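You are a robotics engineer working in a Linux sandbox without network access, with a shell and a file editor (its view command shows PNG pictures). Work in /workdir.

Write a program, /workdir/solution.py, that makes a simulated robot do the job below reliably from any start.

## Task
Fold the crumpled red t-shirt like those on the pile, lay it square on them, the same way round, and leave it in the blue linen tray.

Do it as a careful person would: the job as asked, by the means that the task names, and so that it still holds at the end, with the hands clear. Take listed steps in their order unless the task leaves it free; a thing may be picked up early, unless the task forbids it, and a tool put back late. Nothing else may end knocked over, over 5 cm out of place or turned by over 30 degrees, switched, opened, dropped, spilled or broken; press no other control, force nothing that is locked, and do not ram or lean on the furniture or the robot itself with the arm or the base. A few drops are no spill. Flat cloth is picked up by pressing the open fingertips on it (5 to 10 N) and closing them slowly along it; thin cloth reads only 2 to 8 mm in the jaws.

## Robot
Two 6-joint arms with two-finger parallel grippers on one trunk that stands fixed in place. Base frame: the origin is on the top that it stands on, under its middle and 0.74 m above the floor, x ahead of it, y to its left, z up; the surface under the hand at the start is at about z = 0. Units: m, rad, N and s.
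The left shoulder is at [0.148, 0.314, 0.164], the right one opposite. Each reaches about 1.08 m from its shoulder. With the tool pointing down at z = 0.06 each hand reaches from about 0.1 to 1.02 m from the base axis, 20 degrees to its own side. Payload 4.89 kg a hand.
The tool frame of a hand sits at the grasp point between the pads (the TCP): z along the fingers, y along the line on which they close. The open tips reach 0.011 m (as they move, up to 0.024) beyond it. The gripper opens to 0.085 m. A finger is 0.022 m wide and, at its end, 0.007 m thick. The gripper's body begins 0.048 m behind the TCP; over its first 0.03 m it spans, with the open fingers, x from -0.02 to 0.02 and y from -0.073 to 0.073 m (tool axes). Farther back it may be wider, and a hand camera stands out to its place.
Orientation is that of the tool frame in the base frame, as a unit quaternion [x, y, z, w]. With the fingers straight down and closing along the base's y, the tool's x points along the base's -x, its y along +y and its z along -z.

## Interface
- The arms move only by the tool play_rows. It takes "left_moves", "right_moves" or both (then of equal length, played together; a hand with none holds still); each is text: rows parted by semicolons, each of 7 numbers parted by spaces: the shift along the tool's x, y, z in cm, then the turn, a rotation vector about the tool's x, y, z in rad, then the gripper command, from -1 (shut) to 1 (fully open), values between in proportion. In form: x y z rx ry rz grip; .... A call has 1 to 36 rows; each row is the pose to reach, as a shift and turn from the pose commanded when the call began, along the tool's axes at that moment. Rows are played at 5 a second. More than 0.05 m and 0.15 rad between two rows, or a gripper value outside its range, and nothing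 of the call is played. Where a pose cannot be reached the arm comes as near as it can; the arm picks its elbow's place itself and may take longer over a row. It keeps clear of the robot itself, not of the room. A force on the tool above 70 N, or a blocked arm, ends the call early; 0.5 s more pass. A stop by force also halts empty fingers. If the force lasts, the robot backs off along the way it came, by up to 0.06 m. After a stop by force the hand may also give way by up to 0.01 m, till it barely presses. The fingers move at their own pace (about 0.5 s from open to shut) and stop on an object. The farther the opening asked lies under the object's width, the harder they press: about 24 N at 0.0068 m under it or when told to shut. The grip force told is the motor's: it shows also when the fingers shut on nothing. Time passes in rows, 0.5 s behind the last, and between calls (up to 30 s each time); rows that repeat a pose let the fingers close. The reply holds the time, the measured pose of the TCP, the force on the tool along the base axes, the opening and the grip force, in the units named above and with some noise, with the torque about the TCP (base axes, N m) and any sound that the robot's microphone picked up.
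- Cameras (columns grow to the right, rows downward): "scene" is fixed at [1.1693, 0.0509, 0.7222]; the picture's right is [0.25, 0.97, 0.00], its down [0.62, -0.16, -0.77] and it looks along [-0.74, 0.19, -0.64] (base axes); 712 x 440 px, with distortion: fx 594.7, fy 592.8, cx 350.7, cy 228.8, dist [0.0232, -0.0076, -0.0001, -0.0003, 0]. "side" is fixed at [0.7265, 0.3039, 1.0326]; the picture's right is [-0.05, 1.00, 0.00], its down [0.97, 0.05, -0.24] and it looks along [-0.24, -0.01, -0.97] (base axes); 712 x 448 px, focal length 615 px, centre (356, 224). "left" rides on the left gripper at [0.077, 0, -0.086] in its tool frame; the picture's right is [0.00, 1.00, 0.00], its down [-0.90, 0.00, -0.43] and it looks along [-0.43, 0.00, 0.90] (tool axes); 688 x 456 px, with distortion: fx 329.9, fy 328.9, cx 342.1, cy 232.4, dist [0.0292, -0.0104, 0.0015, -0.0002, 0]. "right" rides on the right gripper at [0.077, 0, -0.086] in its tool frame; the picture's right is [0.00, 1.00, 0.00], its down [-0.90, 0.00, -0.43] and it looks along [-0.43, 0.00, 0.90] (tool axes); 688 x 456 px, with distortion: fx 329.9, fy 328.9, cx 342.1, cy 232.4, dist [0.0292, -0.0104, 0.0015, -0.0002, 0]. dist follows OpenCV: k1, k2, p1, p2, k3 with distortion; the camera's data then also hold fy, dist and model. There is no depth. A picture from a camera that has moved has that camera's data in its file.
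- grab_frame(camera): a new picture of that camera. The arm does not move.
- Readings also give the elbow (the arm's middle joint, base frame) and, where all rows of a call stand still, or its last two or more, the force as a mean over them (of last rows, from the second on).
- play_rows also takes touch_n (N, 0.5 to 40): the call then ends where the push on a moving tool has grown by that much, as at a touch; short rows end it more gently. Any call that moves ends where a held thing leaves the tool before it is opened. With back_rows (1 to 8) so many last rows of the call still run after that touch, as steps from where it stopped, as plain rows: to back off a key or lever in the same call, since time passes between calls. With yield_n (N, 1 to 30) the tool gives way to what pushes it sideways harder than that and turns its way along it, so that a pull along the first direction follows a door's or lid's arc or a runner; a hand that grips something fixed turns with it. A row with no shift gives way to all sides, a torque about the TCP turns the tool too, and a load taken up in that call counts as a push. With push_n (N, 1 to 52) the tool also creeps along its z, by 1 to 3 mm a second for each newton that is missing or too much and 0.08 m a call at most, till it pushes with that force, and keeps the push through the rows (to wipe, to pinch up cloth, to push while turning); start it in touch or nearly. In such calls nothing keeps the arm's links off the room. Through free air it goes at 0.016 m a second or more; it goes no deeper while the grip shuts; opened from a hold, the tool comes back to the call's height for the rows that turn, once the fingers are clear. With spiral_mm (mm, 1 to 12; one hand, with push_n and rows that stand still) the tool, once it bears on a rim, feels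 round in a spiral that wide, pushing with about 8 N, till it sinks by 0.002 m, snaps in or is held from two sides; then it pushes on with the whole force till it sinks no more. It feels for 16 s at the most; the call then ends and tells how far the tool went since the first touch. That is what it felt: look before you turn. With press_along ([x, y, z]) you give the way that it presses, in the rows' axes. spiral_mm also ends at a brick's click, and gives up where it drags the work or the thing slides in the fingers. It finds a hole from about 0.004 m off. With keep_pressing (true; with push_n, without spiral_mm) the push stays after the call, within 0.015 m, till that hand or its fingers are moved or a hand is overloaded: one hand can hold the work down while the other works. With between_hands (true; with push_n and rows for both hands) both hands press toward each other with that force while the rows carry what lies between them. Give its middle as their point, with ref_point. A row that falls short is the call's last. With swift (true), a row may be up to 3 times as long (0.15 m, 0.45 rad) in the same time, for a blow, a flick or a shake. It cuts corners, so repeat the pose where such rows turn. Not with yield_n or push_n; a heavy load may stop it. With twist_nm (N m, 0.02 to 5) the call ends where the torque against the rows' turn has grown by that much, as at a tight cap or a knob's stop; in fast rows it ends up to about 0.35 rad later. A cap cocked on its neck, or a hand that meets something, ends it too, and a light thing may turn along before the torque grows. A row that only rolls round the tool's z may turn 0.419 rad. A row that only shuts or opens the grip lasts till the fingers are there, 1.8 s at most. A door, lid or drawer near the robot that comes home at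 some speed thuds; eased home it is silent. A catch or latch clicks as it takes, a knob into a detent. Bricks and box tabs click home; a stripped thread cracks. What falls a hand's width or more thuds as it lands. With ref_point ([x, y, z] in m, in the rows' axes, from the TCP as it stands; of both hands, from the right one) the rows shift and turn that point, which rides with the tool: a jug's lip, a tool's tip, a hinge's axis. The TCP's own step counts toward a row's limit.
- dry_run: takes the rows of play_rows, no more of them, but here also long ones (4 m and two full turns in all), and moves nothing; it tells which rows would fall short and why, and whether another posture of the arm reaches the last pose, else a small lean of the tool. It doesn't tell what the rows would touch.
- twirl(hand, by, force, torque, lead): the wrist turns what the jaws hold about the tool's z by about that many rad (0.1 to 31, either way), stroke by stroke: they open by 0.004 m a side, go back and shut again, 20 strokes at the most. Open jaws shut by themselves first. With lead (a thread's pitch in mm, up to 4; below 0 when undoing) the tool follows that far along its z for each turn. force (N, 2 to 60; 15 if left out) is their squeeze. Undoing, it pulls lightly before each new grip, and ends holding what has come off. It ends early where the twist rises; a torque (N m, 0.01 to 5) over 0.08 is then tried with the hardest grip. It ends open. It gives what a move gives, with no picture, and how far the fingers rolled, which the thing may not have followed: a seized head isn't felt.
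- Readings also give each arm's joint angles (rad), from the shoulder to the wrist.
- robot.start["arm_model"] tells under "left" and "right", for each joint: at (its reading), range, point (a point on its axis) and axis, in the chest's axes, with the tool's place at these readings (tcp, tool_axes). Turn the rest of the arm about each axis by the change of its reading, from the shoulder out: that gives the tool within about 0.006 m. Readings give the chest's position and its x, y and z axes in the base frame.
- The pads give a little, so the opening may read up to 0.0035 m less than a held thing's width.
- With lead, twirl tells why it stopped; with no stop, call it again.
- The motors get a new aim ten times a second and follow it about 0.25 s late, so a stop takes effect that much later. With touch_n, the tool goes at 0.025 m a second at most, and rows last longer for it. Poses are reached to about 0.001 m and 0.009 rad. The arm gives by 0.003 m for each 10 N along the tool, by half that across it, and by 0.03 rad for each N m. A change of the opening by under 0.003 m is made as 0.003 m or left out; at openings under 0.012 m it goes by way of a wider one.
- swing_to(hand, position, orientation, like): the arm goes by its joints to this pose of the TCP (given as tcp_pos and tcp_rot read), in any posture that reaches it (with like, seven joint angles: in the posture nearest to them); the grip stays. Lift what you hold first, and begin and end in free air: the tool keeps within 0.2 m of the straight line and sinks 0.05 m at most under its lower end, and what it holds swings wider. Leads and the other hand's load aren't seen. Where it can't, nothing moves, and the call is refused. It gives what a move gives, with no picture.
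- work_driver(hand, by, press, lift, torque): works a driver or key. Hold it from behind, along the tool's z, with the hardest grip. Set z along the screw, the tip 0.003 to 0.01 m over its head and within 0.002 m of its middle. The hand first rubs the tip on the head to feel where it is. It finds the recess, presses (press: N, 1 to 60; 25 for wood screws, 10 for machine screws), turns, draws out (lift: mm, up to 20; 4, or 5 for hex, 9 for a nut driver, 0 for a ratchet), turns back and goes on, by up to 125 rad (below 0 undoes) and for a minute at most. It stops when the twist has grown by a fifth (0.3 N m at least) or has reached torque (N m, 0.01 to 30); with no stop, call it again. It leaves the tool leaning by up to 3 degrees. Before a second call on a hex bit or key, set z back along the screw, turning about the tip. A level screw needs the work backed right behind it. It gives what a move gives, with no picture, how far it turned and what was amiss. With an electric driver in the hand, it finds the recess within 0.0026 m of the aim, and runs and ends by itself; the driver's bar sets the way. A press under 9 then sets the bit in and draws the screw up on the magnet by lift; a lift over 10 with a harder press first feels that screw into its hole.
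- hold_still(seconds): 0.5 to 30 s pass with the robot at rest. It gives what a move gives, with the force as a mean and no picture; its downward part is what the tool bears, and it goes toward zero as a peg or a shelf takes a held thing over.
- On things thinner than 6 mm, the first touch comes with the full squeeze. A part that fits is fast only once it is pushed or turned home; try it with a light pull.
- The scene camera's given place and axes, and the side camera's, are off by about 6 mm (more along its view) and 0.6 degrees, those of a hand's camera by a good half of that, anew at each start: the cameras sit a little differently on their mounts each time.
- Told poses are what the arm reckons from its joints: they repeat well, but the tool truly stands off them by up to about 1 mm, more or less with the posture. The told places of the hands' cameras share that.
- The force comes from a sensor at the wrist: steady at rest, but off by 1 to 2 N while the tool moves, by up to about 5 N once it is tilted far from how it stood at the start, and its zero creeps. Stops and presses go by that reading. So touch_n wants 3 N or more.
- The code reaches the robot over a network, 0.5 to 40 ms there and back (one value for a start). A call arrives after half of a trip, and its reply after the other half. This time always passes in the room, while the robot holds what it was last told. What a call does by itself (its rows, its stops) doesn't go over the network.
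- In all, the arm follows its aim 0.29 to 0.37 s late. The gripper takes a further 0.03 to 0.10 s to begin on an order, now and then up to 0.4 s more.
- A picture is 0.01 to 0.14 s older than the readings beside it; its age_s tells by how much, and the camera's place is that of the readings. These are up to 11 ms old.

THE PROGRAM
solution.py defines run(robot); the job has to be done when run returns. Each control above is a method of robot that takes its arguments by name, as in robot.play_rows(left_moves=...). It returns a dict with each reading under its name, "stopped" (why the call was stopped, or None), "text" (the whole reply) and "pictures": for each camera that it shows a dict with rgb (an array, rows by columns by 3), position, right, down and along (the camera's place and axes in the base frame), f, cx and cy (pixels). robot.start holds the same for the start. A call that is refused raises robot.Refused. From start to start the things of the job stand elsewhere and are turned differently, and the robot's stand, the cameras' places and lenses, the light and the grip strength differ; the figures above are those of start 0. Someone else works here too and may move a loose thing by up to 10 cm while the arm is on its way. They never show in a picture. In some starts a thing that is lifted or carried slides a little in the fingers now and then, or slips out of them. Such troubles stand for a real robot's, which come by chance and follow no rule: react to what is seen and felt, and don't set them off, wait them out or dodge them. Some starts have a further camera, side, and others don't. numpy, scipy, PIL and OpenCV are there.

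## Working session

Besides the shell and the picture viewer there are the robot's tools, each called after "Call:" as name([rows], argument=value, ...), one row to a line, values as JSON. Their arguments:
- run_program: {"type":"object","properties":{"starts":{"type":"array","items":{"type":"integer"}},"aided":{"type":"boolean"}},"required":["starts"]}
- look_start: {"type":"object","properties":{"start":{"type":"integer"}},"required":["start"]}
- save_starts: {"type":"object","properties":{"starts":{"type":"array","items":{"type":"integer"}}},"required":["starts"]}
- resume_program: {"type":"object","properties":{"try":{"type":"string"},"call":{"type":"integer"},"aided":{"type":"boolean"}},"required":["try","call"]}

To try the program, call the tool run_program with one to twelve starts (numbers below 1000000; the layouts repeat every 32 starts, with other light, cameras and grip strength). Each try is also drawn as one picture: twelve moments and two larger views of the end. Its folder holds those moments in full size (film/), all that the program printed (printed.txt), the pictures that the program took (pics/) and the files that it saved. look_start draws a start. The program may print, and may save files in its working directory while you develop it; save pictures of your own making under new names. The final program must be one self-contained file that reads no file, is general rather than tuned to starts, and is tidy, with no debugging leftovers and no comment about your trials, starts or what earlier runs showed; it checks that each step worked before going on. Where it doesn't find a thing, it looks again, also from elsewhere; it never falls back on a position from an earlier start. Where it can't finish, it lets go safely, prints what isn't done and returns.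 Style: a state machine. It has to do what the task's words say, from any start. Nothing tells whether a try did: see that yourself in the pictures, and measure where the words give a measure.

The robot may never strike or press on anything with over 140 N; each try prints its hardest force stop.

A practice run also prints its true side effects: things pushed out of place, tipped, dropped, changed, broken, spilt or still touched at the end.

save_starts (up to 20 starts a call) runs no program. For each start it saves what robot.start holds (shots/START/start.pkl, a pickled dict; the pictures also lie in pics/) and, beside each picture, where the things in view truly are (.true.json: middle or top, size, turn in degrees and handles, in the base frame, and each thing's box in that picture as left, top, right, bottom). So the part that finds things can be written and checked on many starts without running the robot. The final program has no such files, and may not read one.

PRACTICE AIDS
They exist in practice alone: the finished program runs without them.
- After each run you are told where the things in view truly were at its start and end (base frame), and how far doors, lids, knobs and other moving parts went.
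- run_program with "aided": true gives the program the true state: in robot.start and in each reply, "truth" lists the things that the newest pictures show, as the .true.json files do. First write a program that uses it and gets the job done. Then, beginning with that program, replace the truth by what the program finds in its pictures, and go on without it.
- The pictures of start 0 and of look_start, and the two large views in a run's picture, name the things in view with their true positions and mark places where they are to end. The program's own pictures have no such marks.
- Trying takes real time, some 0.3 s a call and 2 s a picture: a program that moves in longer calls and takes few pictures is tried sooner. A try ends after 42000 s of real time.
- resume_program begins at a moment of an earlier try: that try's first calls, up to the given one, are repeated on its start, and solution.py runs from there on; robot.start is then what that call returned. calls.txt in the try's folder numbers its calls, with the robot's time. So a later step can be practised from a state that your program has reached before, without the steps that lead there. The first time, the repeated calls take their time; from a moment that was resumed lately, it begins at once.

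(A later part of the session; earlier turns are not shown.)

```bash
cd /workdir && for d in runs/008_*; do echo == $d; cat $d/log.txt | cut -c1-220; done
```

```text
== runs/008_start0
    0s t=  0.0 #0 STATE survey
    6s t=  2.1 #1   play  | [0.45, 0.346, 0.619] F[-1.0, -0.7, 0.1] g0.0851 | [0.45, -0.246, 0.62] F[0.2, 0.4, 0.8] g0.0851
    7s t=  2.1 #2     truth open 0.14 neck [0.439, 0.011, 0.002] own [[0.689, -0.015, 0.002], [0.608, 0.001, 0.002], [0.565, 0.084, 0.001], [0.653, -0.097, 0.001]] top 0.112
    9s t=  2.1 #3   tray (0.547,0.479,176.3) seen 0.92
   17s t=  4.6 #4   play  | [0.548, 0.535, 0.519] F[-0.1, -1.0, 0.4] g0.0851 | [0.405, -0.42, 0.444] F[0.4, 0.5, 0.5] g0.0851
   19s t=  4.6 #5   tray (0.545,0.483,176.0) seen 1.00
   19s t=  4.6 #5   pile (0.550,0.480,357.0)
   19s t=  4.6 #5   table (0.347,0.076,360.1) [0.465, 0.593]
   20s t=  4.6 #5   cloth area 0.041 hidden 0.0000 up True at [0.575, 0.004]
   20s t=  4.6 #5 STATE make_room
   20s t=  4.6 #5 STATE assess
   31s t=  8.4 #6   play  | [0.574, 0.23, 0.579] F[0.2, -0.5, -0.1] g0.0851 | [0.576, -0.222, 0.579] F[-0.1, 0.3, 0.9] g0.0851
   34s t=  8.4 #8   cloth area 0.042 hidden 0.0000 up True at [0.57, 0.009]
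   34s t=  8.4 #8 STATE pull_out
   38s t= 10.2 #9   play  | [0.57, 0.194, 0.4] F[0.0, -0.6, 0.5] g0.0851 | [0.571, -0.177, 0.401] F[0.2, -0.1, 1.0] g0.0851
   41s t= 10.2 #11   cloth area 0.045 hidden 0.0000 up True at [0.569, 0.011]
   70s t= 14.1 #12   play  | [0.68, -0.02, 0.025] F[-0.1, 0.6, 1.6] g0.0427 | [0.4, -0.419, 0.445] F[0.1, -0.3, 0.3] g0.0851
  186s t= 17.5 #13   play push_n | [0.68, -0.019, 0.027] F[1.0, 0.5, 6.8] g0.0046 | [0.4, -0.419, 0.445] F[0.3, -0.2, 0.4] g0.0851
  244s t= 19.3 #14   play  | [0.623, -0.004, 0.318] F[0.0, -0.4, -0.6] g0.0046 | [0.4, -0.42, 0.446] F[-0.2, 0.2, 0.2] g0.0851
  248s t= 19.3 #15 STATE trail
  464s t= 26.7 #16   play  | [0.861, 0.245, 0.29] F[-1.3, -0.9, 0.2] g0.0038 | [0.4, -0.42, 0.446] F[0.2, -0.3, 0.2] g0.0851
  468s t= 26.7 #17 STATE take_far_end
  522s t= 28.7 #18   play  | [0.862, 0.244, 0.29] F[-1.4, -1.0, 0.3] g0.0038 | [0.399, -0.086, 0.498] F[-0.3, 0.4, 0.8] g0.0851
  528s t= 28.7 #20     truth open 0.26 neck [0.387, 0.062, 0.014] own [[0.875, 0.231, 0.27], [0.594, 0.107, 0.027], [0.353, -0.044, 0.003], [0.525, 0.063, 0.034]] top 0.289
  528s t= 28.7 #20   cloth area 0.074 hidden 0.0026 up False at [0.558, 0.093]
  639s t= 32.6 #21   play  | [0.862, 0.244, 0.29] F[-1.3, -1.2, 0.0] g0.0038 | [0.38, -0.037, 0.028] F[-0.9, -0.7, 3.6] g0.0423
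  760s t= 36.0 #23   play push_n | [0.862, 0.244, 0.29] F[-1.3, -1.0, 0.4] g0.0038 | [0.38, -0.037, 0.028] F[-0.3, 0.6, 7.8] g0.0049
  877s t= 39.1 #24   play  | [0.473, 0.33, 0.64] F[-0.2, -1.3, 0.0] g0.0038 | [0.473, -0.333, 0.64] F[-0.8, 0.3, -0.4] g0.0046
 1006s t= 42.6 #26   play touch_n | [0.472, 0.388, 0.639] F[-0.3, -3.9, -0.2] g0.0038 | [0.473, -0.392, 0.64] F[-1.3, 2.9, -0.3] g0.0046 STOP stopped in row 8 (left hand): the force on the tool changed by as much as was 
 1010s t= 42.6 #27 STATE lay_open
 1274s t= 48.1 #28   play  | [0.33, 0.293, 0.029] F[1.7, -0.8, 1.7] g0.0035 | [0.331, -0.469, 0.032] F[3.2, 0.7, 8.3] g0.0038
 1403s t= 51.1 #30   play  | [0.33, 0.294, 0.138] F[0.5, 0.8, -0.1] g0.0427 | [0.33, -0.469, 0.139] F[0.6, -0.2, 0.0] g0.043
 1403s t= 51.1 #30 STATE assess
 1441s t= 54.3 #31   play  | [0.522, 0.136, 0.578] F[-0.6, -0.5, -0.2] g0.0851 | [0.521, -0.317, 0.58] F[-0.1, 0.0, 0.7] g0.0851
 1443s t= 54.3 #32     truth open 0.37 neck [0.429, -0.371, 0.002] own [[0.332, 0.289, 0.003], [0.487, -0.032, 0.002], [0.331, -0.488, 0.001], [0.632, -0.051, 0.002]] top 0.042
 1445s t= 54.3 #33   cloth area 0.120 hidden 0.0000 up False at [0.432, -0.135]
 1445s t= 54.3 #33   doubled iou 0.582
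 1445s t= 54.3 #33   as_laid {}
 1445s t= 54.3 #33 STATE pull_out
 1451s t= 56.8 #34   play  | [0.433, 0.052, 0.401] F[0.5, -0.5, 1.1] g0.0851 | [0.433, -0.321, 0.4] F[0.2, 0.1, 0.9] g0.0851
 1454s t= 56.8 #36   cloth area 0.121 hidden 0.0000 up False at [0.432, -0.135]
 1477s t= 60.6 #37   play  | [0.326, 0.272, 0.025] F[0.5, 0.1, 0.7] g0.0427 | [0.399, -0.42, 0.446] F[0.3, -0.1, 0.0] g0.0851
 1533s t= 62.6 #38   play push_n | [0.327, 0.272, 0.026] F[-1.4, 1.0, 7.4] g0.0038 | [0.399, -0.42, 0.446] F[0.4, -0.4, 0.2] g0.0851
 1611s t= 64.6 #39   play  | [0.379, 0.07, 0.318] F[-0.4, 0.2, -0.4] g0.0038 | [0.4, -0.421, 0.446] F[0.1, -0.3, 0.1] g0.0851
 1614s t= 64.6 #40 STATE trail
 1881s t= 71.6 #41   play  | [0.861, 0.245, 0.292] F[-1.3, -0.6, -0.3] g0.0035 | [0.401, -0.42, 0.447] F[-0.2, -0.4, -0.1] g0.0851
 1885s t= 71.6 #42 STATE take_far_end
 1956s t= 73.8 #43   play  | [0.861, 0.245, 0.292] F[-1.4, -0.6, 0.2] g0.0035 | [0.396, -0.086, 0.497] F[0.3, -0.4, 0.9] g0.0851
 1963s t= 73.8 #45     truth open 0.23 neck [0.465, -0.005, 0.002] own [[0.872, 0.235, 0.271], [0.638, 0.202, 0.014], [0.319, -0.064, 0.001], [0.568, 0.164, 0.014]] top 0.297
 1963s t= 73.8 #45   cloth area 0.063 hidden 0.0026 up False at [0.566, 0.093]
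 2092s t= 77.3 #46   play  | [0.861, 0.245, 0.292] F[-1.2, -0.6, 0.0] g0.0035 | [0.337, -0.055, 0.025] F[-0.3, -0.2, 0.9] g0.0423
 2355s t= 83.8 #48   play push_n | [0.861, 0.245, 0.292] F[-1.4, -0.5, 0.2] g0.0035 | [0.337, -0.054, 0.026] F[-0.4, 0.2, 7.8] g0.0073
 2471s t= 86.9 #49   play  | [0.481, 0.35, 0.641] F[0.8, -0.7, 0.0] g0.0035 | [0.482, -0.358, 0.638] F[-0.4, 0.4, -0.4] g0.0038
 2567s t= 89.9 #51   play touch_n | [0.48, 0.403, 0.642] F[0.5, -3.2, 0.1] g0.0035 | [0.482, -0.41, 0.642] F[-0.1, 3.3, -0.4] g0.0038
 2570s t= 89.9 #52 STATE lay_open
 2799s t= 95.8 #53   play  | [-0.0, 0.182, 0.026] F[6.7, 3.3, 7.7] g0.0035 | [0.469, -0.444, 0.03] F[-0.2, 1.0, 1.1] g0.0035
 2933s t= 99.2 #55   play  | [-0.002, 0.182, 0.133] F[2.2, 1.0, -0.9] g0.0423 | [0.468, -0.444, 0.14] F[-0.1, -0.2, -0.1] g0.0427
 2933s t= 99.2 #55 STATE assess
 2946s t=103.1 #56   play  | [0.383, 0.216, 0.578] F[-0.2, -0.3, 0.2] g0.0851 | [0.38, -0.236, 0.579] F[0.3, -0.6, 0.3] g0.0851
 2948s t=103.1 #57     truth open 0.65 neck [0.592, -0.117, 0.002] own [[0.008, 0.173, 0.01], [0.375, 0.074, 0.001], [0.47, -0.462, 0.004], [0.465, 0.236, 0.001]] top 0.027
 2950s t=103.1 #58   cloth area 0.217 hidden 0.0000 up True at [0.375, -0.067]
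 2950s t=103.1 #58   match (-0.061,-0.117,2.0) iou 0.639
 2951s t=103.1 #58   doubled iou 0.889
 2951s t=103.1 #58   as_laid {('hem', 1): [0.004, 0.155], ('sleeve', 1): [0.445, 0.233], ('sleeve', -1): [0.46, -0.442]}
 2951s t=103.1 #58 STATE spread
 2992s t=111.4 #59   play  | [-0.011, 0.153, 0.024] F[-0.6, -1.8, 7.5] g0.0437 | [0.443, 0.234, 0.026] F[-0.3, -0.6, 0.9] g0.0423
 3248s t=117.8 #60   play push_n | [-0.012, 0.153, 0.026] F[-1.7, 0.6, 9.1] g0.0049 | [0.444, 0.234, 0.026] F[1.0, -1.0, 6.6] g0.0053
 3416s t=121.6 #61   play  | [0.474, 0.214, 0.668] F[-0.9, -0.1, -0.1] g0.0046 | [0.473, -0.216, 0.665] F[-1.1, -0.4, -0.7] g0.0032
 3548s t=125.5 #63   play touch_n | [0.474, 0.282, 0.668] F[-0.1, -3.8, -0.2] g0.0046 | [0.474, -0.284, 0.668] F[-0.9, 2.3, 0.1] g0.0032 STOP stopped in row 8 (left hand): the force on the tool changed by as much as was 
 3787s t=131.9 #65   play  | [0.335, 0.286, 0.032] F[2.8, -0.6, 7.6] g0.0038 | [0.087, -0.171, 0.029] F[0.2, -0.8, 2.3] g0.0032
 3938s t=134.9 #67   play  | [0.334, 0.285, 0.139] F[0.1, 1.0, -0.2] g0.042 | [0.087, -0.171, 0.138] F[-0.7, -1.2, -0.5] g0.0423
 3938s t=134.9 #67 STATE assess
 3960s t=138.6 #68   play  | [0.462, 0.136, 0.579] F[-0.1, 0.2, 0.0] g0.0851 | [0.462, -0.316, 0.578] F[-0.5, -0.3, 0.9] g0.0851
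 3962s t=138.6 #69     truth open 0.91 neck [0.4, -0.359, 0.002] own [[0.277, 0.301, 0.008], [0.718, 0.218, 0.002], [0.765, -0.314, 0.001], [0.087, -0.186, 0.019]] top 0.033
 3965s t=138.6 #70   cloth area 0.314 hidden 0.0000 up False at [0.454, -0.057]
 3965s t=138.6 #70   match (0.519,0.282,259.0) iou 0.895
 3965s t=138.6 #70   shortfall 0.046
 3965s t=138.6 #70 STATE spread
 4033s t=145.0 #71   play  | [0.294, 0.281, 0.026] F[0.5, 0.1, 10.3] g0.0416 | [0.107, -0.154, 0.026] F[-0.7, -2.3, 9.0] g0.043
 4083s t=146.0 #72   play push_n | [0.293, 0.281, 0.026] F[0.1, 0.3, 3.4] g0.0427 | [0.107, -0.154, 0.026] F[-0.7, -0.3, 3.0] g0.0423 STOP stopped in row 3 (left hand): the held thing left the tool; the commanded pose i
 4083s t=146.0 #72 TROUBLE spread stopped in row 3 (left hand): the held thing left the tool; the commanded pose is now the measured one
 4083s t=146.0 #72 STATE recover
 4136s t=147.8 #73   play  | [0.293, 0.281, 0.135] F[0.9, 1.0, -0.4] g0.0427 | [0.107, -0.154, 0.136] F[-0.3, -1.1, -0.8] g0.0423
 4136s t=147.8 #73 STATE make_room
 4136s t=147.8 #73 STATE assess
 4154s t=151.1 #74   play  | [0.455, 0.169, 0.579] F[-0.3, -0.1, 0.3] g0.0851 | [0.455, -0.281, 0.579] F[-0.2, 0.4, 0.6] g0.0851
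 4159s t=151.1 #76   cloth area 0.313 hidden 0.0000 up False at [0.455, -0.057]
 4159s t=151.1 #76   match (0.519,0.283,259.1) iou 0.888
 4159s t=151.1 #76   shortfall 0.045
 4159s t=151.1 #76 STATE spread
 4223s t=157.5 #77   play  | [0.295, 0.28, 0.026] F[0.1, 1.6, 7.7] g0.043 | [0.111, -0.152, 0.026] F[-1.9, -3.1, 21.2] g0.0437
 4610s t=163.9 #78   play push_n | [0.295, 0.279, 0.028] F[2.4, 0.5, 7.5] g0.0053 | [0.112, -0.15, 0.028] F[-1.2, -0.3, 5.7] g0.0038
 4779s t=167.1 #79   play  | [0.48, 0.24, 0.667] F[-1.1, -1.5, -0.6] g0.0035 | [0.471, -0.231, 0.671] F[-0.9, -0.4, -0.3] g0.0038
 4892s t=169.4 #81   play touch_n | [0.48, 0.271, 0.668] F[-0.6, -3.9, -0.3] g0.0035 | [0.47, -0.262, 0.669] F[-0.9, 2.1, 0.1] g0.0038 STOP stopped in row 5 (right hand): the force on the tool changed by as much as was a
 5175s t=175.6 #83   play  | [0.334, 0.288, 0.029] F[-0.5, -1.3, 0.4] g0.0032 | [0.088, -0.174, 0.028] F[1.5, 0.7, 3.8] g0.0038
 5277s t=179.2 #85   play  | [0.334, 0.289, 0.139] F[0.7, 0.4, -0.6] g0.0423 | [0.089, -0.173, 0.138] F[-1.2, -1.0, -0.6] g0.0441
 5277s t=179.2 #85 STATE assess
 5290s t=182.1 #86   play  | [0.461, 0.137, 0.579] F[-0.7, -0.6, 0.2] g0.0851 | [0.46, -0.315, 0.578] F[0.2, 0.1, 0.7] g0.0851
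 5292s t=182.1 #87     truth open 0.86 neck [0.403, -0.337, 0.002] own [[0.308, 0.311, 0.013], [0.739, 0.169, 0.002], [0.757, -0.242, 0.003], [0.075, -0.194, 0.014]] top 0.033
 5295s t=182.1 #88   cloth area 0.292 hidden 0.0000 up False at [0.433, -0.047]
 5295s t=182.1 #88   match (0.509,0.284,258.3) iou 0.827
 5295s t=182.1 #88 STATE spread
 5295s t=182.1 #88 END
== runs/008_start1
    0s t=  0.0 #0 STATE survey
    6s t=  2.0 #1   play  | [0.45, 0.346, 0.619] F[0.6, -0.1, 0.0] g0.0851 | [0.45, -0.246, 0.619] F[-0.6, -0.2, 0.2] g0.0851
    8s t=  2.0 #2     truth open 0.14 neck [0.451, 0.063, 0.002] own [[0.695, 0.002, 0.002], [0.617, 0.029, 0.002], [0.587, 0.117, 0.001], [0.648, -0.074, 0.001]] top 0.112
    9s t=  2.0 #3   tray (0.584,0.538,180.0) seen 0.85
   17s t=  4.6 #4   play  | [0.584, 0.593, 0.517] F[-0.2, -0.2, 0.1] g0.0851 | [0.405, -0.42, 0.446] F[-0.4, 0.2, 0.4] g0.0851
   18s t=  4.6 #5   tray (0.581,0.542,179.9) seen 1.00
   18s t=  4.6 #5   pile (0.587,0.539,361.5)
   19s t=  4.6 #5   table (0.342,0.119,359.3) [0.468, 0.596]
   19s t=  4.6 #5   cloth area 0.042 hidden 0.0000 up True at [0.579, 0.032]
   19s t=  4.6 #5 STATE make_room
   19s t=  4.6 #5 STATE assess
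   30s t=  8.3 #6   play  | [0.578, 0.258, 0.58] F[0.4, -0.2, 0.2] g0.0851 | [0.579, -0.194, 0.578] F[-0.7, -0.4, 0.2] g0.0851
   33s t=  8.3 #8   cloth area 0.043 hidden 0.0000 up True at [0.578, 0.036]
   33s t=  8.3 #8 STATE pull_out
   37s t= 10.1 #9   play  | [0.579, 0.222, 0.399] F[0.2, -0.5, 0.0] g0.0851 | [0.578, -0.15, 0.401] F[-0.6, -0.2, 0.6] g0.0851
   40s t= 10.1 #11   cloth area 0.045 hidden 0.0000 up True at [0.576, 0.037]
   72s t= 13.8 #12   play  | [0.68, -0.005, 0.027] F[-0.8, -0.2, 6.0] g0.0425 | [0.399, -0.42, 0.445] F[0.0, 0.1, 0.2] g0.0851
  303s t= 20.1 #13   play push_n | [0.68, -0.005, 0.029] F[-0.5, -0.3, 7.2] g0.0068 | [0.399, -0.42, 0.445] F[-0.1, 0.0, 0.1] g0.0851
  361s t= 21.8 #14   play  | [0.627, 0.016, 0.32] F[0.1, 0.0, -1.4] g0.0065 | [0.401, -0.42, 0.446] F[-0.2, 0.0, -0.1] g0.0851
  364s t= 21.8 #15 STATE trail
  591s t= 29.1 #16   play  | [0.816, 0.336, 0.29] F[-0.2, -0.2, -0.8] g0.004 | [0.4, -0.42, 0.446] F[-0.1, 0.1, -0.2] g0.0851
  594s t= 29.1 #17 STATE take_far_end
  678s t= 31.9 #18   play  | [0.816, 0.335, 0.29] F[-0.4, -0.5, -0.7] g0.004 | [0.387, -0.049, 0.498] F[-0.8, -0.2, 0.7] g0.0851
  684s t= 31.9 #20     truth open 0.19 neck [0.641, 0.179, 0.008] own [[0.827, 0.318, 0.26], [0.666, 0.177, 0.02], [0.402, 0.12, 0.003], [0.832, 0.291, 0.172]] top 0.283
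  684s t= 31.9 #20   cloth area 0.032 hidden 0.0032 up False at [0.555, 0.193]
  797s t= 35.6 #21   play  | [0.816, 0.336, 0.29] F[-0.3, -0.3, -0.8] g0.004 | [0.395, 0.138, 0.025] F[0.1, -0.6, 1.8] g0.0425
 1040s t= 42.0 #23   play push_n | [0.816, 0.336, 0.29] F[-0.3, -0.3, -1.0] g0.004 | [0.396, 0.139, 0.026] F[0.4, 0.4, 6.7] g0.0043
 1199s t= 45.2 #24   play  | [0.474, 0.148, 0.64] F[0.4, 0.1, -0.7] g0.0036 | [0.476, -0.149, 0.638] F[-0.3, -0.1, -0.1] g0.0043
 1277s t= 47.1 #26   play  | [0.474, 0.148, 0.64] F[0.5, 0.1, -0.1] g0.0425 | [0.476, -0.149, 0.637] F[-0.1, -0.2, -0.4] g0.0043
 1280s t= 47.1 #27 STATE trail
 1498s t= 54.3 #28   play  | [0.399, 0.419, 0.446] F[0.0, 0.2, -0.1] g0.0848 | [0.774, -0.444, 0.292] F[-0.3, 0.0, -0.1] g0.0043
 1502s t= 54.3 #29 STATE take_far_end
 1594s t= 57.1 #30   play  | [0.395, -0.006, 0.501] F[0.1, -0.2, 0.0] g0.0848 | [0.774, -0.444, 0.292] F[-0.5, 0.2, -0.1] g0.0043
 1600s t= 57.1 #32     truth open 0.27 neck [0.707, -0.269, 0.029] own [[0.354, -0.015, 0.002], [0.533, -0.288, 0.004], [0.774, -0.444, 0.266], [0.373, -0.136, 0.013]] top 0.286
 1601s t= 57.1 #32   cloth area 0.062 hidden 0.0025 up False at [0.519, -0.181]
 1747s t= 61.1 #33   play  | [0.372, -0.038, 0.025] F[0.0, -0.3, 1.4] g0.0419 | [0.774, -0.444, 0.293] F[-0.4, 0.0, 0.0] g0.0043
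 2001s t= 67.5 #35   play push_n | [0.373, -0.038, 0.026] F[0.2, -1.0, 7.4] g0.0043 | [0.774, -0.444, 0.293] F[-0.4, -0.1, 0.0] g0.0043
 2130s t= 70.7 #36   play  | [0.476, 0.337, 0.64] F[-0.4, -1.1, -0.7] g0.0043 | [0.473, -0.338, 0.641] F[0.6, 0.3, -0.3] g0.0043
 2271s t= 74.2 #38   play touch_n | [0.476, 0.395, 0.64] F[0.3, -4.1, -0.6] g0.0043 | [0.472, -0.396, 0.639] F[0.3, 3.2, 0.0] g0.0043 STOP stopped in row 8 (right hand): the force on the tool changed by as much as was a
 2273s t= 74.2 #39 STATE lay_open
 2469s t= 79.7 #40   play  | [0.33, 0.336, 0.029] F[0.9, -3.3, 0.8] g0.0043 | [0.331, -0.438, 0.033] F[1.7, 2.2, 7.4] g0.0043
 2632s t= 83.5 #42   play  | [0.33, 0.336, 0.138] F[0.1, -0.7, -0.7] g0.0425 | [0.331, -0.44, 0.14] F[-0.2, 0.2, -0.5] g0.0425
 2632s t= 83.5 #42 STATE assess
 2645s t= 86.7 #43   play  | [0.522, 0.175, 0.579] F[0.3, -0.5, -0.4] g0.0835 | [0.52, -0.275, 0.579] F[-0.8, 0.1, -0.1] g0.0841
 2647s t= 86.7 #44     truth open 0.52 neck [0.547, -0.34, 0.002] own [[0.31, 0.297, 0.013], [0.602, -0.049, 0.01], [0.332, -0.459, 0.025], [0.72, 0.0, 0.001]] top 0.046
 2649s t= 86.7 #45   cloth area 0.172 hidden 0.0000 up True at [0.468, -0.122]
 2650s t= 86.7 #45   doubled iou 0.811
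 2650s t= 86.7 #45   as_laid {('hem', 1): [0.318, 0.265], ('sleeve', 1): [0.696, 0.006], ('sleeve', -1): [0.332, -0.461]}
 2650s t= 86.7 #45 STATE spread
 2695s t= 92.1 #46   play  | [0.322, 0.262, 0.027] F[-2.7, -1.1, 14.3] g0.0439 | [0.697, 0.01, 0.027] F[-0.3, 0.1, 0.9] g0.0428
< truncated lines 156-354 >
...y (0.547,0.484,177.8) seen 0.93
   17s t=  4.5 #4   play  | [0.547, 0.54, 0.519] F[0.3, -0.3, 0.8] g0.0852 | [0.407, -0.421, 0.446] F[-0.7, 0.4, 0.0] g0.0852
   18s t=  4.5 #5   tray (0.547,0.488,177.8) seen 1.00
   18s t=  4.5 #5   pile (0.554,0.486,359.8)
   19s t=  4.5 #5   table (0.346,0.072,360.0) [0.464, 0.598]
   20s t=  4.5 #5   cloth area 0.044 hidden 0.0000 up True at [0.645, 0.109]
   20s t=  4.5 #5 STATE make_room
   20s t=  4.5 #5 STATE assess
   33s t=  8.7 #6   play  | [0.606, 0.32, 0.58] F[-0.5, 0.2, 0.1] g0.0852 | [0.607, -0.102, 0.577] F[-0.6, -0.4, -0.5] g0.0852
   36s t=  8.7 #8   cloth area 0.044 hidden 0.0000 up True at [0.642, 0.112]
   36s t=  8.7 #8 STATE pull_out
   41s t= 10.5 #9   play  | [0.642, 0.297, 0.399] F[0.3, 0.1, 1.2] g0.0852 | [0.643, -0.074, 0.4] F[-0.1, 0.5, -0.1] g0.0852
   43s t= 10.5 #11   cloth area 0.045 hidden 0.0000 up True at [0.643, 0.115]
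   74s t= 14.2 #12   play  | [0.744, 0.067, 0.026] F[0.3, -0.5, 3.1] g0.0423 | [0.4, -0.419, 0.446] F[-0.7, -0.1, -0.1] g0.0852
  301s t= 20.5 #13   play push_n | [0.744, 0.067, 0.027] F[0.1, 0.7, 7.1] g0.0056 | [0.4, -0.419, 0.446] F[-0.6, -0.1, 0.1] g0.0852
  351s t= 22.2 #14   play  | [0.692, 0.091, 0.32] F[-0.2, -0.3, -0.5] g0.0053 | [0.4, -0.421, 0.446] F[-0.5, 0.0, 0.2] g0.0852
  353s t= 22.2 #15 STATE trail
  553s t= 29.8 #16   play  | [0.862, 0.245, 0.29] F[-0.6, 0.0, 0.1] g0.0048 | [0.4, -0.419, 0.446] F[-0.7, -0.7, -0.3] g0.0852
  557s t= 29.8 #17 STATE take_far_end
  611s t= 31.7 #18   play  | [0.861, 0.244, 0.29] F[-0.7, 0.6, 0.2] g0.0048 | [0.398, -0.086, 0.5] F[-0.1, 0.5, -0.2] g0.0852
  617s t= 31.7 #20     truth open 0.26 neck [0.38, 0.041, 0.008] own [[0.872, 0.227, 0.263], [0.624, 0.057, 0.042], [0.353, -0.06, 0.003], [0.486, 0.104, 0.029]] top 0.283
  617s t= 31.7 #20   cloth area 0.076 hidden 0.0016 up False at [0.568, 0.074]
  726s t= 35.5 #21   play  | [0.861, 0.244, 0.29] F[-0.7, 0.4, -0.1] g0.0048 | [0.375, -0.052, 0.027] F[-1.3, -1.0, 6.8] g0.0432
  966s t= 41.8 #23   play push_n | [0.861, 0.244, 0.29] F[-0.8, 0.7, 0.1] g0.0048 | [0.375, -0.051, 0.03] F[0.5, 0.9, 6.6] g0.008
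 1113s t= 45.0 #24   play  | [0.475, 0.334, 0.642] F[-0.9, -1.0, -1.0] g0.0032 | [0.474, -0.34, 0.64] F[-1.0, 0.6, -1.2] g0.0036
 1245s t= 48.2 #26   play touch_n | [0.475, 0.386, 0.642] F[-1.3, -2.6, -0.9] g0.0032 | [0.473, -0.392, 0.642] F[-0.6, 2.0, -1.0] g0.0036 STOP stopped in row 8 (left hand): the force on the tool changed by as much as was
 1248s t= 48.2 #27 STATE lay_open
 1462s t= 53.9 #28   play  | [0.282, 0.262, 0.03] F[1.7, -1.8, 3.9] g0.0032 | [0.383, -0.492, 0.033] F[2.7, 2.1, 13.3] g0.0032
 1603s t= 57.3 #30   play  | [0.283, 0.262, 0.139] F[0.1, -0.5, 0.3] g0.0423 | [0.383, -0.492, 0.138] F[-0.1, 0.1, 0.0] g0.0423
 1603s t= 57.3 #30 STATE assess
 1617s t= 60.4 #31   play  | [0.522, 0.136, 0.578] F[-0.7, 0.1, 0.1] g0.0836 | [0.521, -0.317, 0.58] F[0.3, -0.2, -0.6] g0.0836
 1619s t= 60.4 #32     truth open 0.44 neck [0.41, -0.416, 0.002] own [[0.283, 0.275, 0.013], [0.625, -0.001, 0.002], [0.388, -0.505, 0.014], [0.592, -0.089, 0.002]] top 0.037
 1621s t= 60.4 #33   cloth area 0.147 hidden 0.0000 up False at [0.42, -0.088]
 1622s t= 60.4 #33   doubled iou 0.713
 1622s t= 60.4 #33   as_laid {}
 1622s t= 60.4 #33 STATE pull_out
 1661s t= 65.8 #34   play  | [0.392, -0.486, 0.029] F[-0.5, 1.1, 6.9] g0.0432 | [0.407, -0.421, 0.444] F[-0.2, 0.0, 0.5] g0.0836
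 1771s t= 68.1 #35   play push_n | [0.393, -0.486, 0.03] F[-0.4, 1.3, 8.9] g0.006 | [0.407, -0.421, 0.444] F[0.3, -0.1, 0.3] g0.0836
 1894s t= 70.8 #36   play  | [0.4, -0.286, 0.317] F[-0.6, 0.0, -0.9] g0.0056 | [0.407, -0.42, 0.445] F[-0.3, -0.3, -0.1] g0.0836
 1898s t= 70.8 #37 STATE trail
 2169s t= 77.7 #38   play  | [0.861, 0.244, 0.29] F[-0.6, 0.3, -0.3] g0.0056 | [0.407, -0.42, 0.445] F[-0.4, -0.3, 0.3] g0.0836
 2173s t= 77.7 #39 STATE take_far_end
 2278s t= 80.5 #40   play  | [0.862, 0.243, 0.29] F[-0.9, 0.6, -0.4] g0.0056 | [0.398, -0.087, 0.5] F[0.1, -0.3, -0.5] g0.0836
 2284s t= 80.5 #42     truth open 0.22 neck [0.869, 0.205, 0.094] own [[0.308, 0.036, 0.002], [0.491, 0.065, 0.046], [0.872, 0.233, 0.273], [0.623, 0.166, 0.001]] top 0.291
 2284s t= 80.5 #42   cloth area 0.054 hidden 0.0023 up False at [0.588, 0.12]
 2406s t= 84.2 #43   play  | [0.862, 0.243, 0.29] F[-0.8, 0.2, -0.1] g0.0056 | [0.334, 0.032, 0.024] F[-0.3, -0.3, 0.9] g0.042
 2514s t= 86.6 #45   play push_n | [0.862, 0.243, 0.29] F[-0.9, 0.2, -0.2] g0.0056 | [0.334, 0.033, 0.026] F[0.6, 0.6, 6.9] g0.0048
 2661s t= 90.1 #46   play  | [0.473, 0.335, 0.639] F[-0.6, -1.0, -1.3] g0.0053 | [0.478, -0.338, 0.638] F[-0.3, 0.2, -1.7] g0.0044
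 2808s t= 93.5 #48   play touch_n | [0.472, 0.392, 0.64] F[-1.2, -2.9, -1.3] g0.0053 | [0.478, -0.396, 0.64] F[-0.2, 3.0, -0.9] g0.0044 STOP stopped in row 8 (right hand): the force on the tool changed by as much as was 
 2811s t= 93.5 #49 STATE lay_open
 3021s t= 98.9 #50   play  | [0.33, 0.276, 0.029] F[1.5, -1.8, 3.2] g0.0053 | [0.332, -0.495, 0.029] F[0.0, 1.9, 1.2] g0.0041
 3088s t=101.4 #52   play  | [0.331, 0.276, 0.138] F[0.4, -0.7, 0.2] g0.0423 | [0.333, -0.496, 0.139] F[-0.5, 0.2, 0.4] g0.0432
 3088s t=101.4 #52 STATE assess
 3101s t=104.5 #53   play  | [0.522, 0.116, 0.579] F[-0.1, -0.1, 0.6] g0.0836 | [0.522, -0.337, 0.579] F[-0.5, 0.2, -0.1] g0.0831
 3103s t=104.5 #54     truth open 0.52 neck [0.476, 0.176, 0.002] own [[0.317, -0.506, 0.002], [0.594, -0.216, 0.014], [0.314, 0.262, 0.021], [0.684, -0.129, 0.004]] top 0.04
 3105s t=104.5 #55   cloth area 0.176 hidden 0.0000 up False at [0.441, -0.089]
 3105s t=104.5 #55   doubled iou 0.854
 3105s t=104.5 #55   as_laid {('sleeve', 1): [0.312, 0.243], ('hem', -1): [0.325, -0.493], ('sleeve', -1): [0.665, -0.15]}
 3105s t=104.5 #55 STATE spread
 3156s t=111.4 #56   play  | [0.664, -0.15, 0.025] F[-0.6, -0.4, 3.1] g0.0423 | [0.333, -0.486, 0.025] F[-3.4, -0.5, 12.0] g0.0432
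 3463s t=117.7 #57   play push_n | [0.664, -0.15, 0.027] F[0.4, 0.2, 6.6] g0.0041 | [0.334, -0.484, 0.028] F[-0.9, 0.2, 7.6] g0.0044
 3602s t=120.8 #58   play  | [0.47, 0.238, 0.667] F[-0.2, -0.3, -0.8] g0.0041 | [0.472, -0.23, 0.669] F[-0.4, -0.5, -0.9] g0.0044
 3748s t=124.4 #60   play touch_n | [0.47, 0.296, 0.666] F[-0.1, -4.2, 0.0] g0.0041 | [0.471, -0.29, 0.669] F[-0.5, 3.6, -1.2] g0.0044 STOP stopped in row 7 (left hand): the force on the tool changed by as much as was as
 4094s t=131.0 #62   play  | [0.072, -0.126, 0.03] F[2.5, 0.2, 7.6] g0.0041 | [0.46, -0.471, 0.031] F[0.6, 0.4, 3.1] g0.0041
 4236s t=133.9 #64   play  | [0.073, -0.126, 0.138] F[0.8, -1.2, -0.2] g0.0428 | [0.461, -0.471, 0.14] F[-0.7, -0.1, -0.2] g0.0432
 4236s t=133.9 #64 STATE assess
 4272s t=136.5 #65   play  | [0.441, 0.157, 0.577] F[-0.2, -0.4, 0.5] g0.0852 | [0.442, -0.296, 0.58] F[-0.8, 0.0, 0.0] g0.0848
 4274s t=136.5 #66     truth open 0.82 neck [0.327, 0.114, 0.002] own [[0.472, -0.457, 0.013], [0.729, -0.343, 0.002], [0.589, 0.169, 0.001], [0.051, -0.104, 0.016]] top 0.042
 4276s t=136.5 #67   cloth area 0.285 hidden 0.0000 up True at [0.432, -0.124]
 4276s t=136.5 #67   match (0.599,-0.426,118.4) iou 0.823
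 4276s t=136.5 #67 STATE spread
 4381s t=143.1 #68   play  | [0.432, -0.475, 0.028] F[0.5, 2.8, 15.6] g0.0435 | [0.075, -0.112, 0.026] F[-1.9, 0.3, 11.4] g0.0423
 4768s t=149.5 #69   play push_n | [0.429, -0.472, 0.032] F[1.4, 0.3, 8.8] g0.0071 | [0.076, -0.113, 0.028] F[-1.4, -0.7, 10.3] g0.006
 5073s t=154.8 #70   play  | [0.476, 0.251, 0.667] F[-0.6, -0.2, -0.8] g0.0032 | [0.467, -0.249, 0.67] F[-1.2, -0.5, -1.6] g0.0044
 5181s t=157.2 #72   play touch_n | [0.477, 0.293, 0.666] F[-0.4, -2.4, -0.7] g0.0032 | [0.467, -0.29, 0.665] F[-0.6, 2.2, -1.1] g0.0044
 5406s t=163.5 #74   play  | [0.33, 0.289, 0.031] F[0.8, -0.9, 2.0] g0.0027 | [0.092, -0.174, 0.03] F[0.2, -1.1, 3.6] g0.0041
 5472s t=165.4 #76   play  | [0.33, 0.289, 0.141] F[0.2, -1.0, -0.2] g0.0428 | [0.093, -0.175, 0.138] F[-0.7, -0.5, -0.2] g0.0428
 5472s t=165.4 #76 STATE assess
 5497s t=168.7 #77   play  | [0.46, 0.136, 0.579] F[-0.2, 0.1, 0.3] g0.0852 | [0.461, -0.316, 0.579] F[-0.1, 0.0, -0.5] g0.0852
 5499s t=168.7 #78     truth open 0.89 neck [0.381, -0.365, 0.002] own [[0.293, 0.301, 0.013], [0.687, 0.228, 0.002], [0.745, -0.317, 0.001], [0.09, -0.189, 0.032]] top 0.037
 5501s t=168.7 #79   cloth area 0.308 hidden 0.0000 up False at [0.439, -0.07]
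 5501s t=168.7 #79   match (0.509,0.269,258.7) iou 0.885
 5501s t=168.7 #79   shortfall 0.022
 5504s t=168.7 #79 STATE fold_side
 5543s t=175.3 #80   play  | [0.677, 0.209, 0.025] F[-1.1, 0.5, 4.2] g0.0423 | [0.745, -0.296, 0.026] F[-0.8, -0.8, 0.7] g0.0432
 5798s t=181.7 #81   play push_n | [0.677, 0.208, 0.027] F[-0.3, -0.7, 6.8] g0.0053 | [0.746, -0.296, 0.026] F[-0.2, 0.7, 6.2] g0.0036
 5900s t=184.3 #82   play  | [0.61, 0.225, 0.032] F[0.6, -0.2, 3.0] g0.0048 | [0.355, -0.219, 0.031] F[0.5, -0.3, 2.3] g0.0036
 5959s t=186.2 #84   play  | [0.61, 0.224, 0.142] F[-0.4, -0.2, 0.1] g0.0428 | [0.355, -0.22, 0.141] F[0.2, -0.2, -0.5] g0.0423
 5959s t=186.2 #84 STATE fold_across
 5967s t=187.9 #85   play  | [0.44, 0.155, 0.58] F[0.1, 0.2, 0.0] g0.0852 | [0.44, -0.296, 0.578] F[-0.8, 0.3, -0.4] g0.0852
 5968s t=187.9 #86     truth open 0.71 neck [0.399, -0.372, 0.002] own [[0.29, 0.298, 0.013], [0.616, 0.224, 0.011], [0.354, -0.234, 0.026], [0.097, -0.193, 0.03]] top 0.036
 5970s t=187.9 #87   cloth area 0.243 hidden 0.0000 up False at [0.389, -0.046]
 5970s t=187.9 #87   match (0.513,0.269,258.5) iou 0.899
 5970s t=187.9 #87   edge from [0.55, -0.065] way (1, 0): 0.103
 5970s t=187.9 #87   edge from [0.55, 0.065] way (1, 0): 0.113
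 5970s t=187.9 #87   edge from [0.05, 0.0] way (0, 1): 0.126
 5970s t=187.9 #87   edge from [0.12, 0.106] way (-1, 0): 0.116
 5970s t=187.9 #87   edge from [0.12, -0.2] way (-1, 0): 0.106
 6003s t=191.7 #88   play  | [0.61, 0.222, 0.028] F[-2.1, 0.5, 9.6] g0.0432 | [0.312, 0.276, 0.025] F[-1.4, -0.8, 3.4] g0.0432
 6300s t=198.0 #89   play push_n | [0.611, 0.221, 0.03] F[-0.2, -0.7, 7.1] g0.0071 | [0.313, 0.276, 0.027] F[-0.9, 0.3, 6.2] g0.0068
 6449s t=201.4 #90   play  | [0.506, -0.298, 0.038] F[0.1, 0.9, 3.3] g0.0041 | [0.214, -0.222, 0.038] F[-0.7, 0.4, 1.6] g0.006
 6524s t=203.3 #92   play  | [0.507, -0.298, 0.147] F[0.0, 0.1, -0.7] g0.0432 | [0.214, -0.222, 0.147] F[-1.2, -0.6, -0.1] g0.0432
 6524s t=203.3 #92 STATE measure
 6546s t=205.4 #93   play  | [0.336, -0.008, 0.449] F[0.0, 0.0, 0.2] g0.0852 | [0.337, -0.381, 0.449] F[-0.1, 0.6, -0.3] g0.0852
 6548s t=205.4 #94     truth open 0.41 neck [0.4, -0.368, 0.002] own [[0.191, -0.199, 0.028], [0.514, -0.297, 0.032], [0.35, -0.228, 0.019], [0.096, -0.189, 0.03]] top 0.049
 6550s t=205.4 #95   cloth area 0.141 hidden 0.0000 up False at [0.354, -0.178]
 6550s t=205.4 #95   match (0.511,0.279,259.0) iou 0.939
 6550s t=205.4 #95   edge from [0.55, -0.065] way (1, 0): 0.114
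 6550s t=205.4 #95   edge from [0.55, 0.065] way (1, 0): 0.120
 6550s t=205.4 #95   edge from [0.45, 0.1] way (-1, 0): 0.139
 6550s t=205.4 #95   edge from [0.45, -0.1] way (-1, 0): 0.146
 6550s t=205.4 #95   edge from [0.585, 0.0] way (0, 1): 0.133
 6550s t=205.4 #95   edge from [0.349, 0.0] way (0, 1): 0.145
 6550s t=205.4 #95 STATE fetch_tray
 6565s t=207.9 #96   play  | [0.547, 0.544, 0.52] F[-0.1, -0.1, 0.7] g0.0852 | [0.407, -0.419, 0.445] F[-0.9, 0.3, -0.2] g0.0852
 6567s t=207.9 #97   tray (0.547,0.488,177.7) seen 1.00
 6579s t=210.0 #98   play  | [0.573, 0.646, 0.086] F[-0.5, -0.7, 0.4] g0.0852 | [0.407, -0.42, 0.445] F[-1.0, 0.4, 0.1] g0.0852
 6599s t=213.5 #99   play touch_n | [0.574, 0.659, 0.024] F[-0.6, -0.3, -0.1] g0.0852 | [0.407, -0.42, 0.445] F[-1.1, 0.2, 0.3] g0.0852 STOP stopped in row 4 (left hand): the force on the tool changed by as much as was a
 6607s t=214.9 #100   play  | [0.572, 0.618, 0.137] F[-0.7, -0.2, -0.6] g0.0852 | [0.407, -0.42, 0.445] F[-1.5, 0.0, 0.5] g0.0852
 6616s t=216.4 #101   play  | [0.549, 0.544, 0.519] F[0.2, 0.2, 0.8] g0.0852 | [0.407, -0.42, 0.445] F[-1.1, 0.1, -0.1] g0.0852
 6618s t=216.4 #102   tray (0.546,0.485,177.8) seen 1.00
 6629s t=218.5 #103   play  | [0.572, 0.638, 0.084] F[-0.6, -0.4, 0.4] g0.0852 | [0.407, -0.42, 0.445] F[-1.0, 0.2, 0.1] g0.0852
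 6650s t=222.0 #104   play touch_n | [0.573, 0.658, 0.015] F[-0.5, -0.5, 0.1] g0.0852 | [0.407, -0.42, 0.445] F[-1.0, 0.4, 0.0] g0.0852
 6685s t=226.1 #105   play  | [0.566, 0.478, 0.2] F[0.0, -0.3, -0.9] g0.0852 | [0.407, -0.42, 0.445] F[-0.7, 0.5, -0.1] g0.0852
 6699s t=228.5 #106   play  | [0.537, 0.383, 0.518] F[0.2, 0.2, 0.2] g0.0852 | [0.407, -0.42, 0.445] F[-0.5, 0.1, 0.0] g0.0852
 6701s t=228.5 #107   tray (0.540,0.331,177.8) seen 1.00
 6701s t=228.5 #107   pile (0.543,0.331,359.4)
 6701s t=228.5 #107 STATE drape
 6746s t=232.2 #108   play  | [0.577, -0.071, 0.032] F[-1.6, 0.0, 4.1] g0.0428 | [0.518, -0.319, 0.03] F[-0.4, -0.5, 0.3] g0.0428
 6834s t=234.1 #109   play push_n | [0.578, -0.071, 0.033] F[-0.5, 0.3, 7.7] g0.0036 | [0.518, -0.319, 0.028] F[0.2, -0.3, 8.4] g0.0036
 7163s t=242.8 #110   play  | [0.701, 0.275, 0.264] F[-1.0, 0.1, -0.5] g0.0036 | [0.434, 0.271, 0.263] F[0.0, -0.4, -0.8] g0.0036
 7328s t=246.0 #112   play  | [0.702, 0.454, 0.087] F[-1.0, -1.0, 1.4] g0.0036 | [0.438, 0.451, 0.085] F[-0.6, -1.0, -0.5] g0.0036
 7444s t=248.8 #114   play  | [0.703, 0.456, 0.197] F[-0.8, 0.4, -0.5] g0.0423 | [0.437, 0.451, 0.194] F[-0.3, -0.2, -1.3] g0.0428
 7444s t=248.8 #114 STATE check
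 7457s t=251.5 #115   play  | [0.543, 0.388, 0.5] F[0.2, 0.2, 0.5] g0.0852 | [0.402, -0.419, 0.448] F[-0.5, -0.1, 0.2] g0.0852
 7459s t=251.5 #116     truth open 0.31 neck [0.365, 0.364, 0.045] own [[0.5, 0.363, 0.056], [0.45, 0.496, 0.037], [0.491, 0.286, 0.055], [0.473, 0.401, 0.047]] top 0.084
 7459s t=251.5 #116 STATE finish
 7464s t=252.4 #117   play  | [0.54, 0.387, 0.518] F[0.0, 0.3, 0.2] g0.0852 | [0.401, -0.42, 0.446] F[-0.4, -0.1, 0.1] g0.0852
 7465s t=252.4 #118   tray (0.569,0.159,91.1) seen 0.68
 7477s t=254.6 #119   play  | [0.57, 0.217, 0.6] F[0.3, 0.1, 0.2] g0.0852 | [0.399, -0.42, 0.446] F[-0.6, -0.2, 0.0] g0.0852
 7479s t=254.6 #120   tray (0.543,0.329,177.8) seen 0.98
 7497s t=257.8 #121   play  | [0.536, 0.14, 0.085] F[-0.6, 0.2, 0.0] g0.0852 | [0.399, -0.42, 0.446] F[-0.5, -0.6, 0.3] g0.0852
 7517s t=261.3 #122   play touch_n | [0.537, 0.148, 0.014] F[-0.4, 0.2, 0.5] g0.0852 | [0.399, -0.42, 0.446] F[-0.3, -0.3, 0.2] g0.0852
 7632s t=264.7 #123   play  | [0.54, 0.267, 0.201] F[-0.2, 0.3, -0.7] g0.0852 | [0.399, -0.42, 0.446] F[-0.5, -0.4, 0.0] g0.0852
 7644s t=267.1 #124   play  | [0.55, 0.543, 0.519] F[0.1, 0.0, 0.2] g0.0852 | [0.4, -0.42, 0.446] F[-0.5, -0.4, 0.0] g0.0852
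 7646s t=267.1 #125     truth open 0.31 neck [0.37, 0.511, 0.045] own [[0.506, 0.508, 0.056], [0.456, 0.642, 0.037], [0.496, 0.431, 0.055], [0.479, 0.546, 0.047]] top 0.084
 7646s t=267.1 #125 TROUBLE finish the tray is not in sight
 7646s t=267.1 #125 STATE recover
 7646s t=267.1 #125 END
```

```bash
cd /workdir && ls runs/008_start7 | tr '\n' ' '; cat tools/dm.py tools/pl.py tools/rooms.py; cat sim/go.py; wc -l sim/*.py
```

```text
c015_pull_out.jpg c017_trail.jpg c019_take_far_end.jpg c022_take_far_end.jpg c025_take_far_end.jpg c027_take_far_end.jpg c029_lay_open.jpg c037_pull_out.jpg c039_trail.jpg c041_take_far_end.jpg c044_take_far_end.jpg c047_take_far_end.jpg c049_take_far_end.jpg c051_lay_open.jpg c059_spread.jpg c061_spread.jpg c063_spread.jpg c071_spread.jpg c073_spread.jpg c075_spread.jpg c083_fold_side.jpg c091_fold_across.jpg c111_drape.jpg c113_drape.jpg calls.txt d01_pile.jpg d02_table.jpg d03_pull_out.jpg d04_take_far_end.jpg d05_pull_out.jpg d06_take_far_end.jpg d07_spread.jpg d08_spread.jpg d09_fold_side.jpg d10_fold_across.jpg d11_pile.jpg d12_drape.jpg d13_check.jpg film film.png log.txt pics printed.txt s000_survey.pkl s005_assess.pkl s005_make_room.pkl s008_pull_out.pkl s015_trail.pkl s017_take_far_end.pkl s027_lay_open.pkl s030_assess.pkl s033_pull_out.pkl s037_trail.pkl s039_take_far_end.pkl s049_lay_open.pkl s052_assess.pkl s055_spread.pkl s064_assess.pkl s067_spread.pkl s076_assess.pkl s079_fold_side.pkl s084_fold_across.pkl s092_measure.pkl s095_fetch_tray.pkl s107_drape.pkl s114_check.pkl s116_finish.pkl s125_recover.pkl solution.py import sys,glob,cv2,numpy as np
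# dm.py cols width files...  montage without gamma
import os; sys.argv=sys.argv[:3]+[f for f in sys.argv[3:] if os.path.exists(f)]
cols,w=int(sys.argv[1]),int(sys.argv[2]); ims=[cv2.imread(f) for f in sys.argv[3:]]; h=int(w*ims[0].shape[0]/ims[0].shape[1])
ims=[cv2.resize(i,(w,h),interpolation=cv2.INTER_AREA) for i in ims]
for i,f in zip(ims,sys.argv[3:]): cv2.putText(i,f.split('/')[-2].split('start')[-1]+' '+f.split('/')[-1][:3],(3,h-5),0,0.42,(0,255,255),1)
ims+=[ims[0]*0]*(-len(ims)%cols)
cv2.imwrite('/workdir/view/o.jpg',np.vstack([np.hstack(ims[i:i+cols]) for i in range(0,len(ims),cols)]),[1,88])
import sys; sys.path.insert(0,'/workdir/tools'); from replay import *; from rooms import *
g=load(); ims=[]
for st in map(int,sys.argv[1:]):
    j=restore(g,f'/workdir/runs/007_start{st}/s008_pull_out.pkl',st)[0] if st in(22,1,0,13) else job_for(g,st); docks=[j.home.moved([0,-s]) for s in np.arange(0,0.4,0.02)]; j.dock=next((d for d in docks if g['drape_effort'](d)<1),docks[-1])
    for nm,c in [('A hemL',{'left':('hem',-1),'right':('sleeve',-1)}),('A hemR',{'right':('hem',-1),'left':('sleeve',-1)}),('B hemL',{'left':('hem',1),'right':('sleeve',1)}),('B hemR',{'right':('hem',1),'left':('sleeve',1)}),('hem',{'left':('hem',1),'right':('hem',-1)}),('hem2',{'left':('hem',-1),'right':('hem',1)})]:
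        L=g['flat_layout'](c); f=g['placements'](L,j.room,j.folding_goal); col=(0,0,200)
        if not f: f=g['placements'](L,j.room,j.open_goal); col=(200,0,200)
        im=draw(g,j,f'{st} {nm} '+(f'{f[0][0]:.1f}' if f else '-'))
        cv2.polylines(im,[px(j.dock.world(g['box'](g['TRAY_HALF'])))],True,(200,120,60),1)
        if f:
            F=f[0][1]; cv2.polylines(im,[px(F.world(g['OUTLINE']))],True,col,2)
            for h,cc in(('left',(0,200,0)),('right',(0,140,255))):
                e=L.ends[h]; cv2.arrowedLine(im,tuple(map(int,px(F.world(e-g['unit'](L.way)*(L.depth+0.05))))),tuple(map(int,px(F.world(e)))),cc,1)
        ims.append(cv2.resize(im,None,fx=0.88,fy=0.88,interpolation=cv2.INTER_AREA))
show(ims,6)
import pickle,json,glob,math,numpy as np,cv2,sys
def load(f='/workdir/final.py'):
    g={}; exec(compile(open(f).read(),f,'exec'),g); return g
class Rb:
    class Refused(Exception): pass
def job_for(g,st):
    rg=np.random.default_rng(st); base=pickle.load(open(f'/workdir/shots/{st%32}/start.pkl','rb'))
    th=sum([json.load(open(x))['things'] for x in glob.glob(f'/workdir/shots/{st%32}/pics/*.true.json')],[])
    p=max([x for x in th if x['name']=='folded staff t-shirt'],key=lambda x:x['centre'][2]); F=g['Frame']
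    r=Rb(); r.start=base; j=g['Job'](r); T=F([0,0],-math.pi/4 if p['yaw']<70 else 0.); u,w=T.local(p['centre'][:2])
    far=u+rg.uniform(0.215,0.27); far=max(far,0.77) if p['yaw']>70 else far; left=w+rg.uniform(0.175,0.19)
    j.room.table=T.moved([far-0.465,left-0.59]); j.room.table_half=np.array([0.465,0.59]); j.room.tray=j.home=j.pile=F(p['centre'][:2],math.radians(p['yaw']-90)); return j
def px(p): p=np.asarray(p); return np.stack([(0.85-p[...,1])*220,(0.95-p[...,0])*220],-1).round().astype(np.int32)
def draw(g,j,tag=''):
    im=np.full((270,350,3),90,np.uint8); r=j.room
    cv2.fillPoly(im,[px(r.table.world(g['box'](r.table_half)))],(230,230,230)); cv2.fillPoly(im,[px(r.tray.world(g['box'](g['TRAY_HALF'])))],(200,120,60))
    for c,rad in(((0,0),.05),((.06,.42),.075),((.06,-.42),.075)): cv2.circle(im,tuple(map(int,px(c))),int(rad*220),(0,0,0),-1)
    cv2.putText(im,tag,(3,14),0,0.45,(0,255,255),1); return im
def show(ims,cols=4):
    ims=ims+[ims[0]*0]*(-len(ims)%cols); cv2.imwrite('/workdir/view/o.jpg',np.vstack([np.hstack(ims[i:i+cols]) for i in range(0,len(ims),cols)]))
import sys,shutil,os,time; from world import *
st=int(sys.argv[1]); opt=eval('dict('+','.join(sys.argv[2:])+')'); d=f'/workdir/sim/out/{st}'; shutil.rmtree(d,ignore_errors=True); os.makedirs(d)
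g={}; exec(compile(open('/workdir/devsol.py').read(),'/workdir/devsol.py','exec'),g); g['_Log'].dir=d; g['DEV'].update(opt)
w=World(st,out=1,slip=opt.get('slip',0))
if opt.get('flat'):
    x,y,a,f=opt['flat']; q=np.c_[UV[:,1]-0.34,UV[:,0]*f]@axes(math.radians(a))[:2,:2]; X[:,:2]=q+[x,y]; X[:,2]=0.003; V[:]=0
w.every=opt.get('every',5); t=time.time(); g['run'](w)
w.frames.append(w.top(w.pile,800)); w.save(d+'/film.jpg',6)
print(st,f'{time.time()-t:.0f}s t={w.t:.0f}',w.verdict(),w.notes[:5]); print('  ',' '.join(l.split('STATE')[1].strip() if 'STATE' in l else '['+l.split('TROUBLE')[1].strip()+']' for l in open(d+'/log.txt') if 'STATE' in l or 'TROUBLE' in l))
  191 sim/cloth.py
    9 sim/go.py
  164 sim/jit.py
   13 sim/t1.py
   17 sim/t2.py
   23 sim/t3.py
   28 sim/t4.py
   32 sim/t5.py
  204 sim/world.py
  681 total
```

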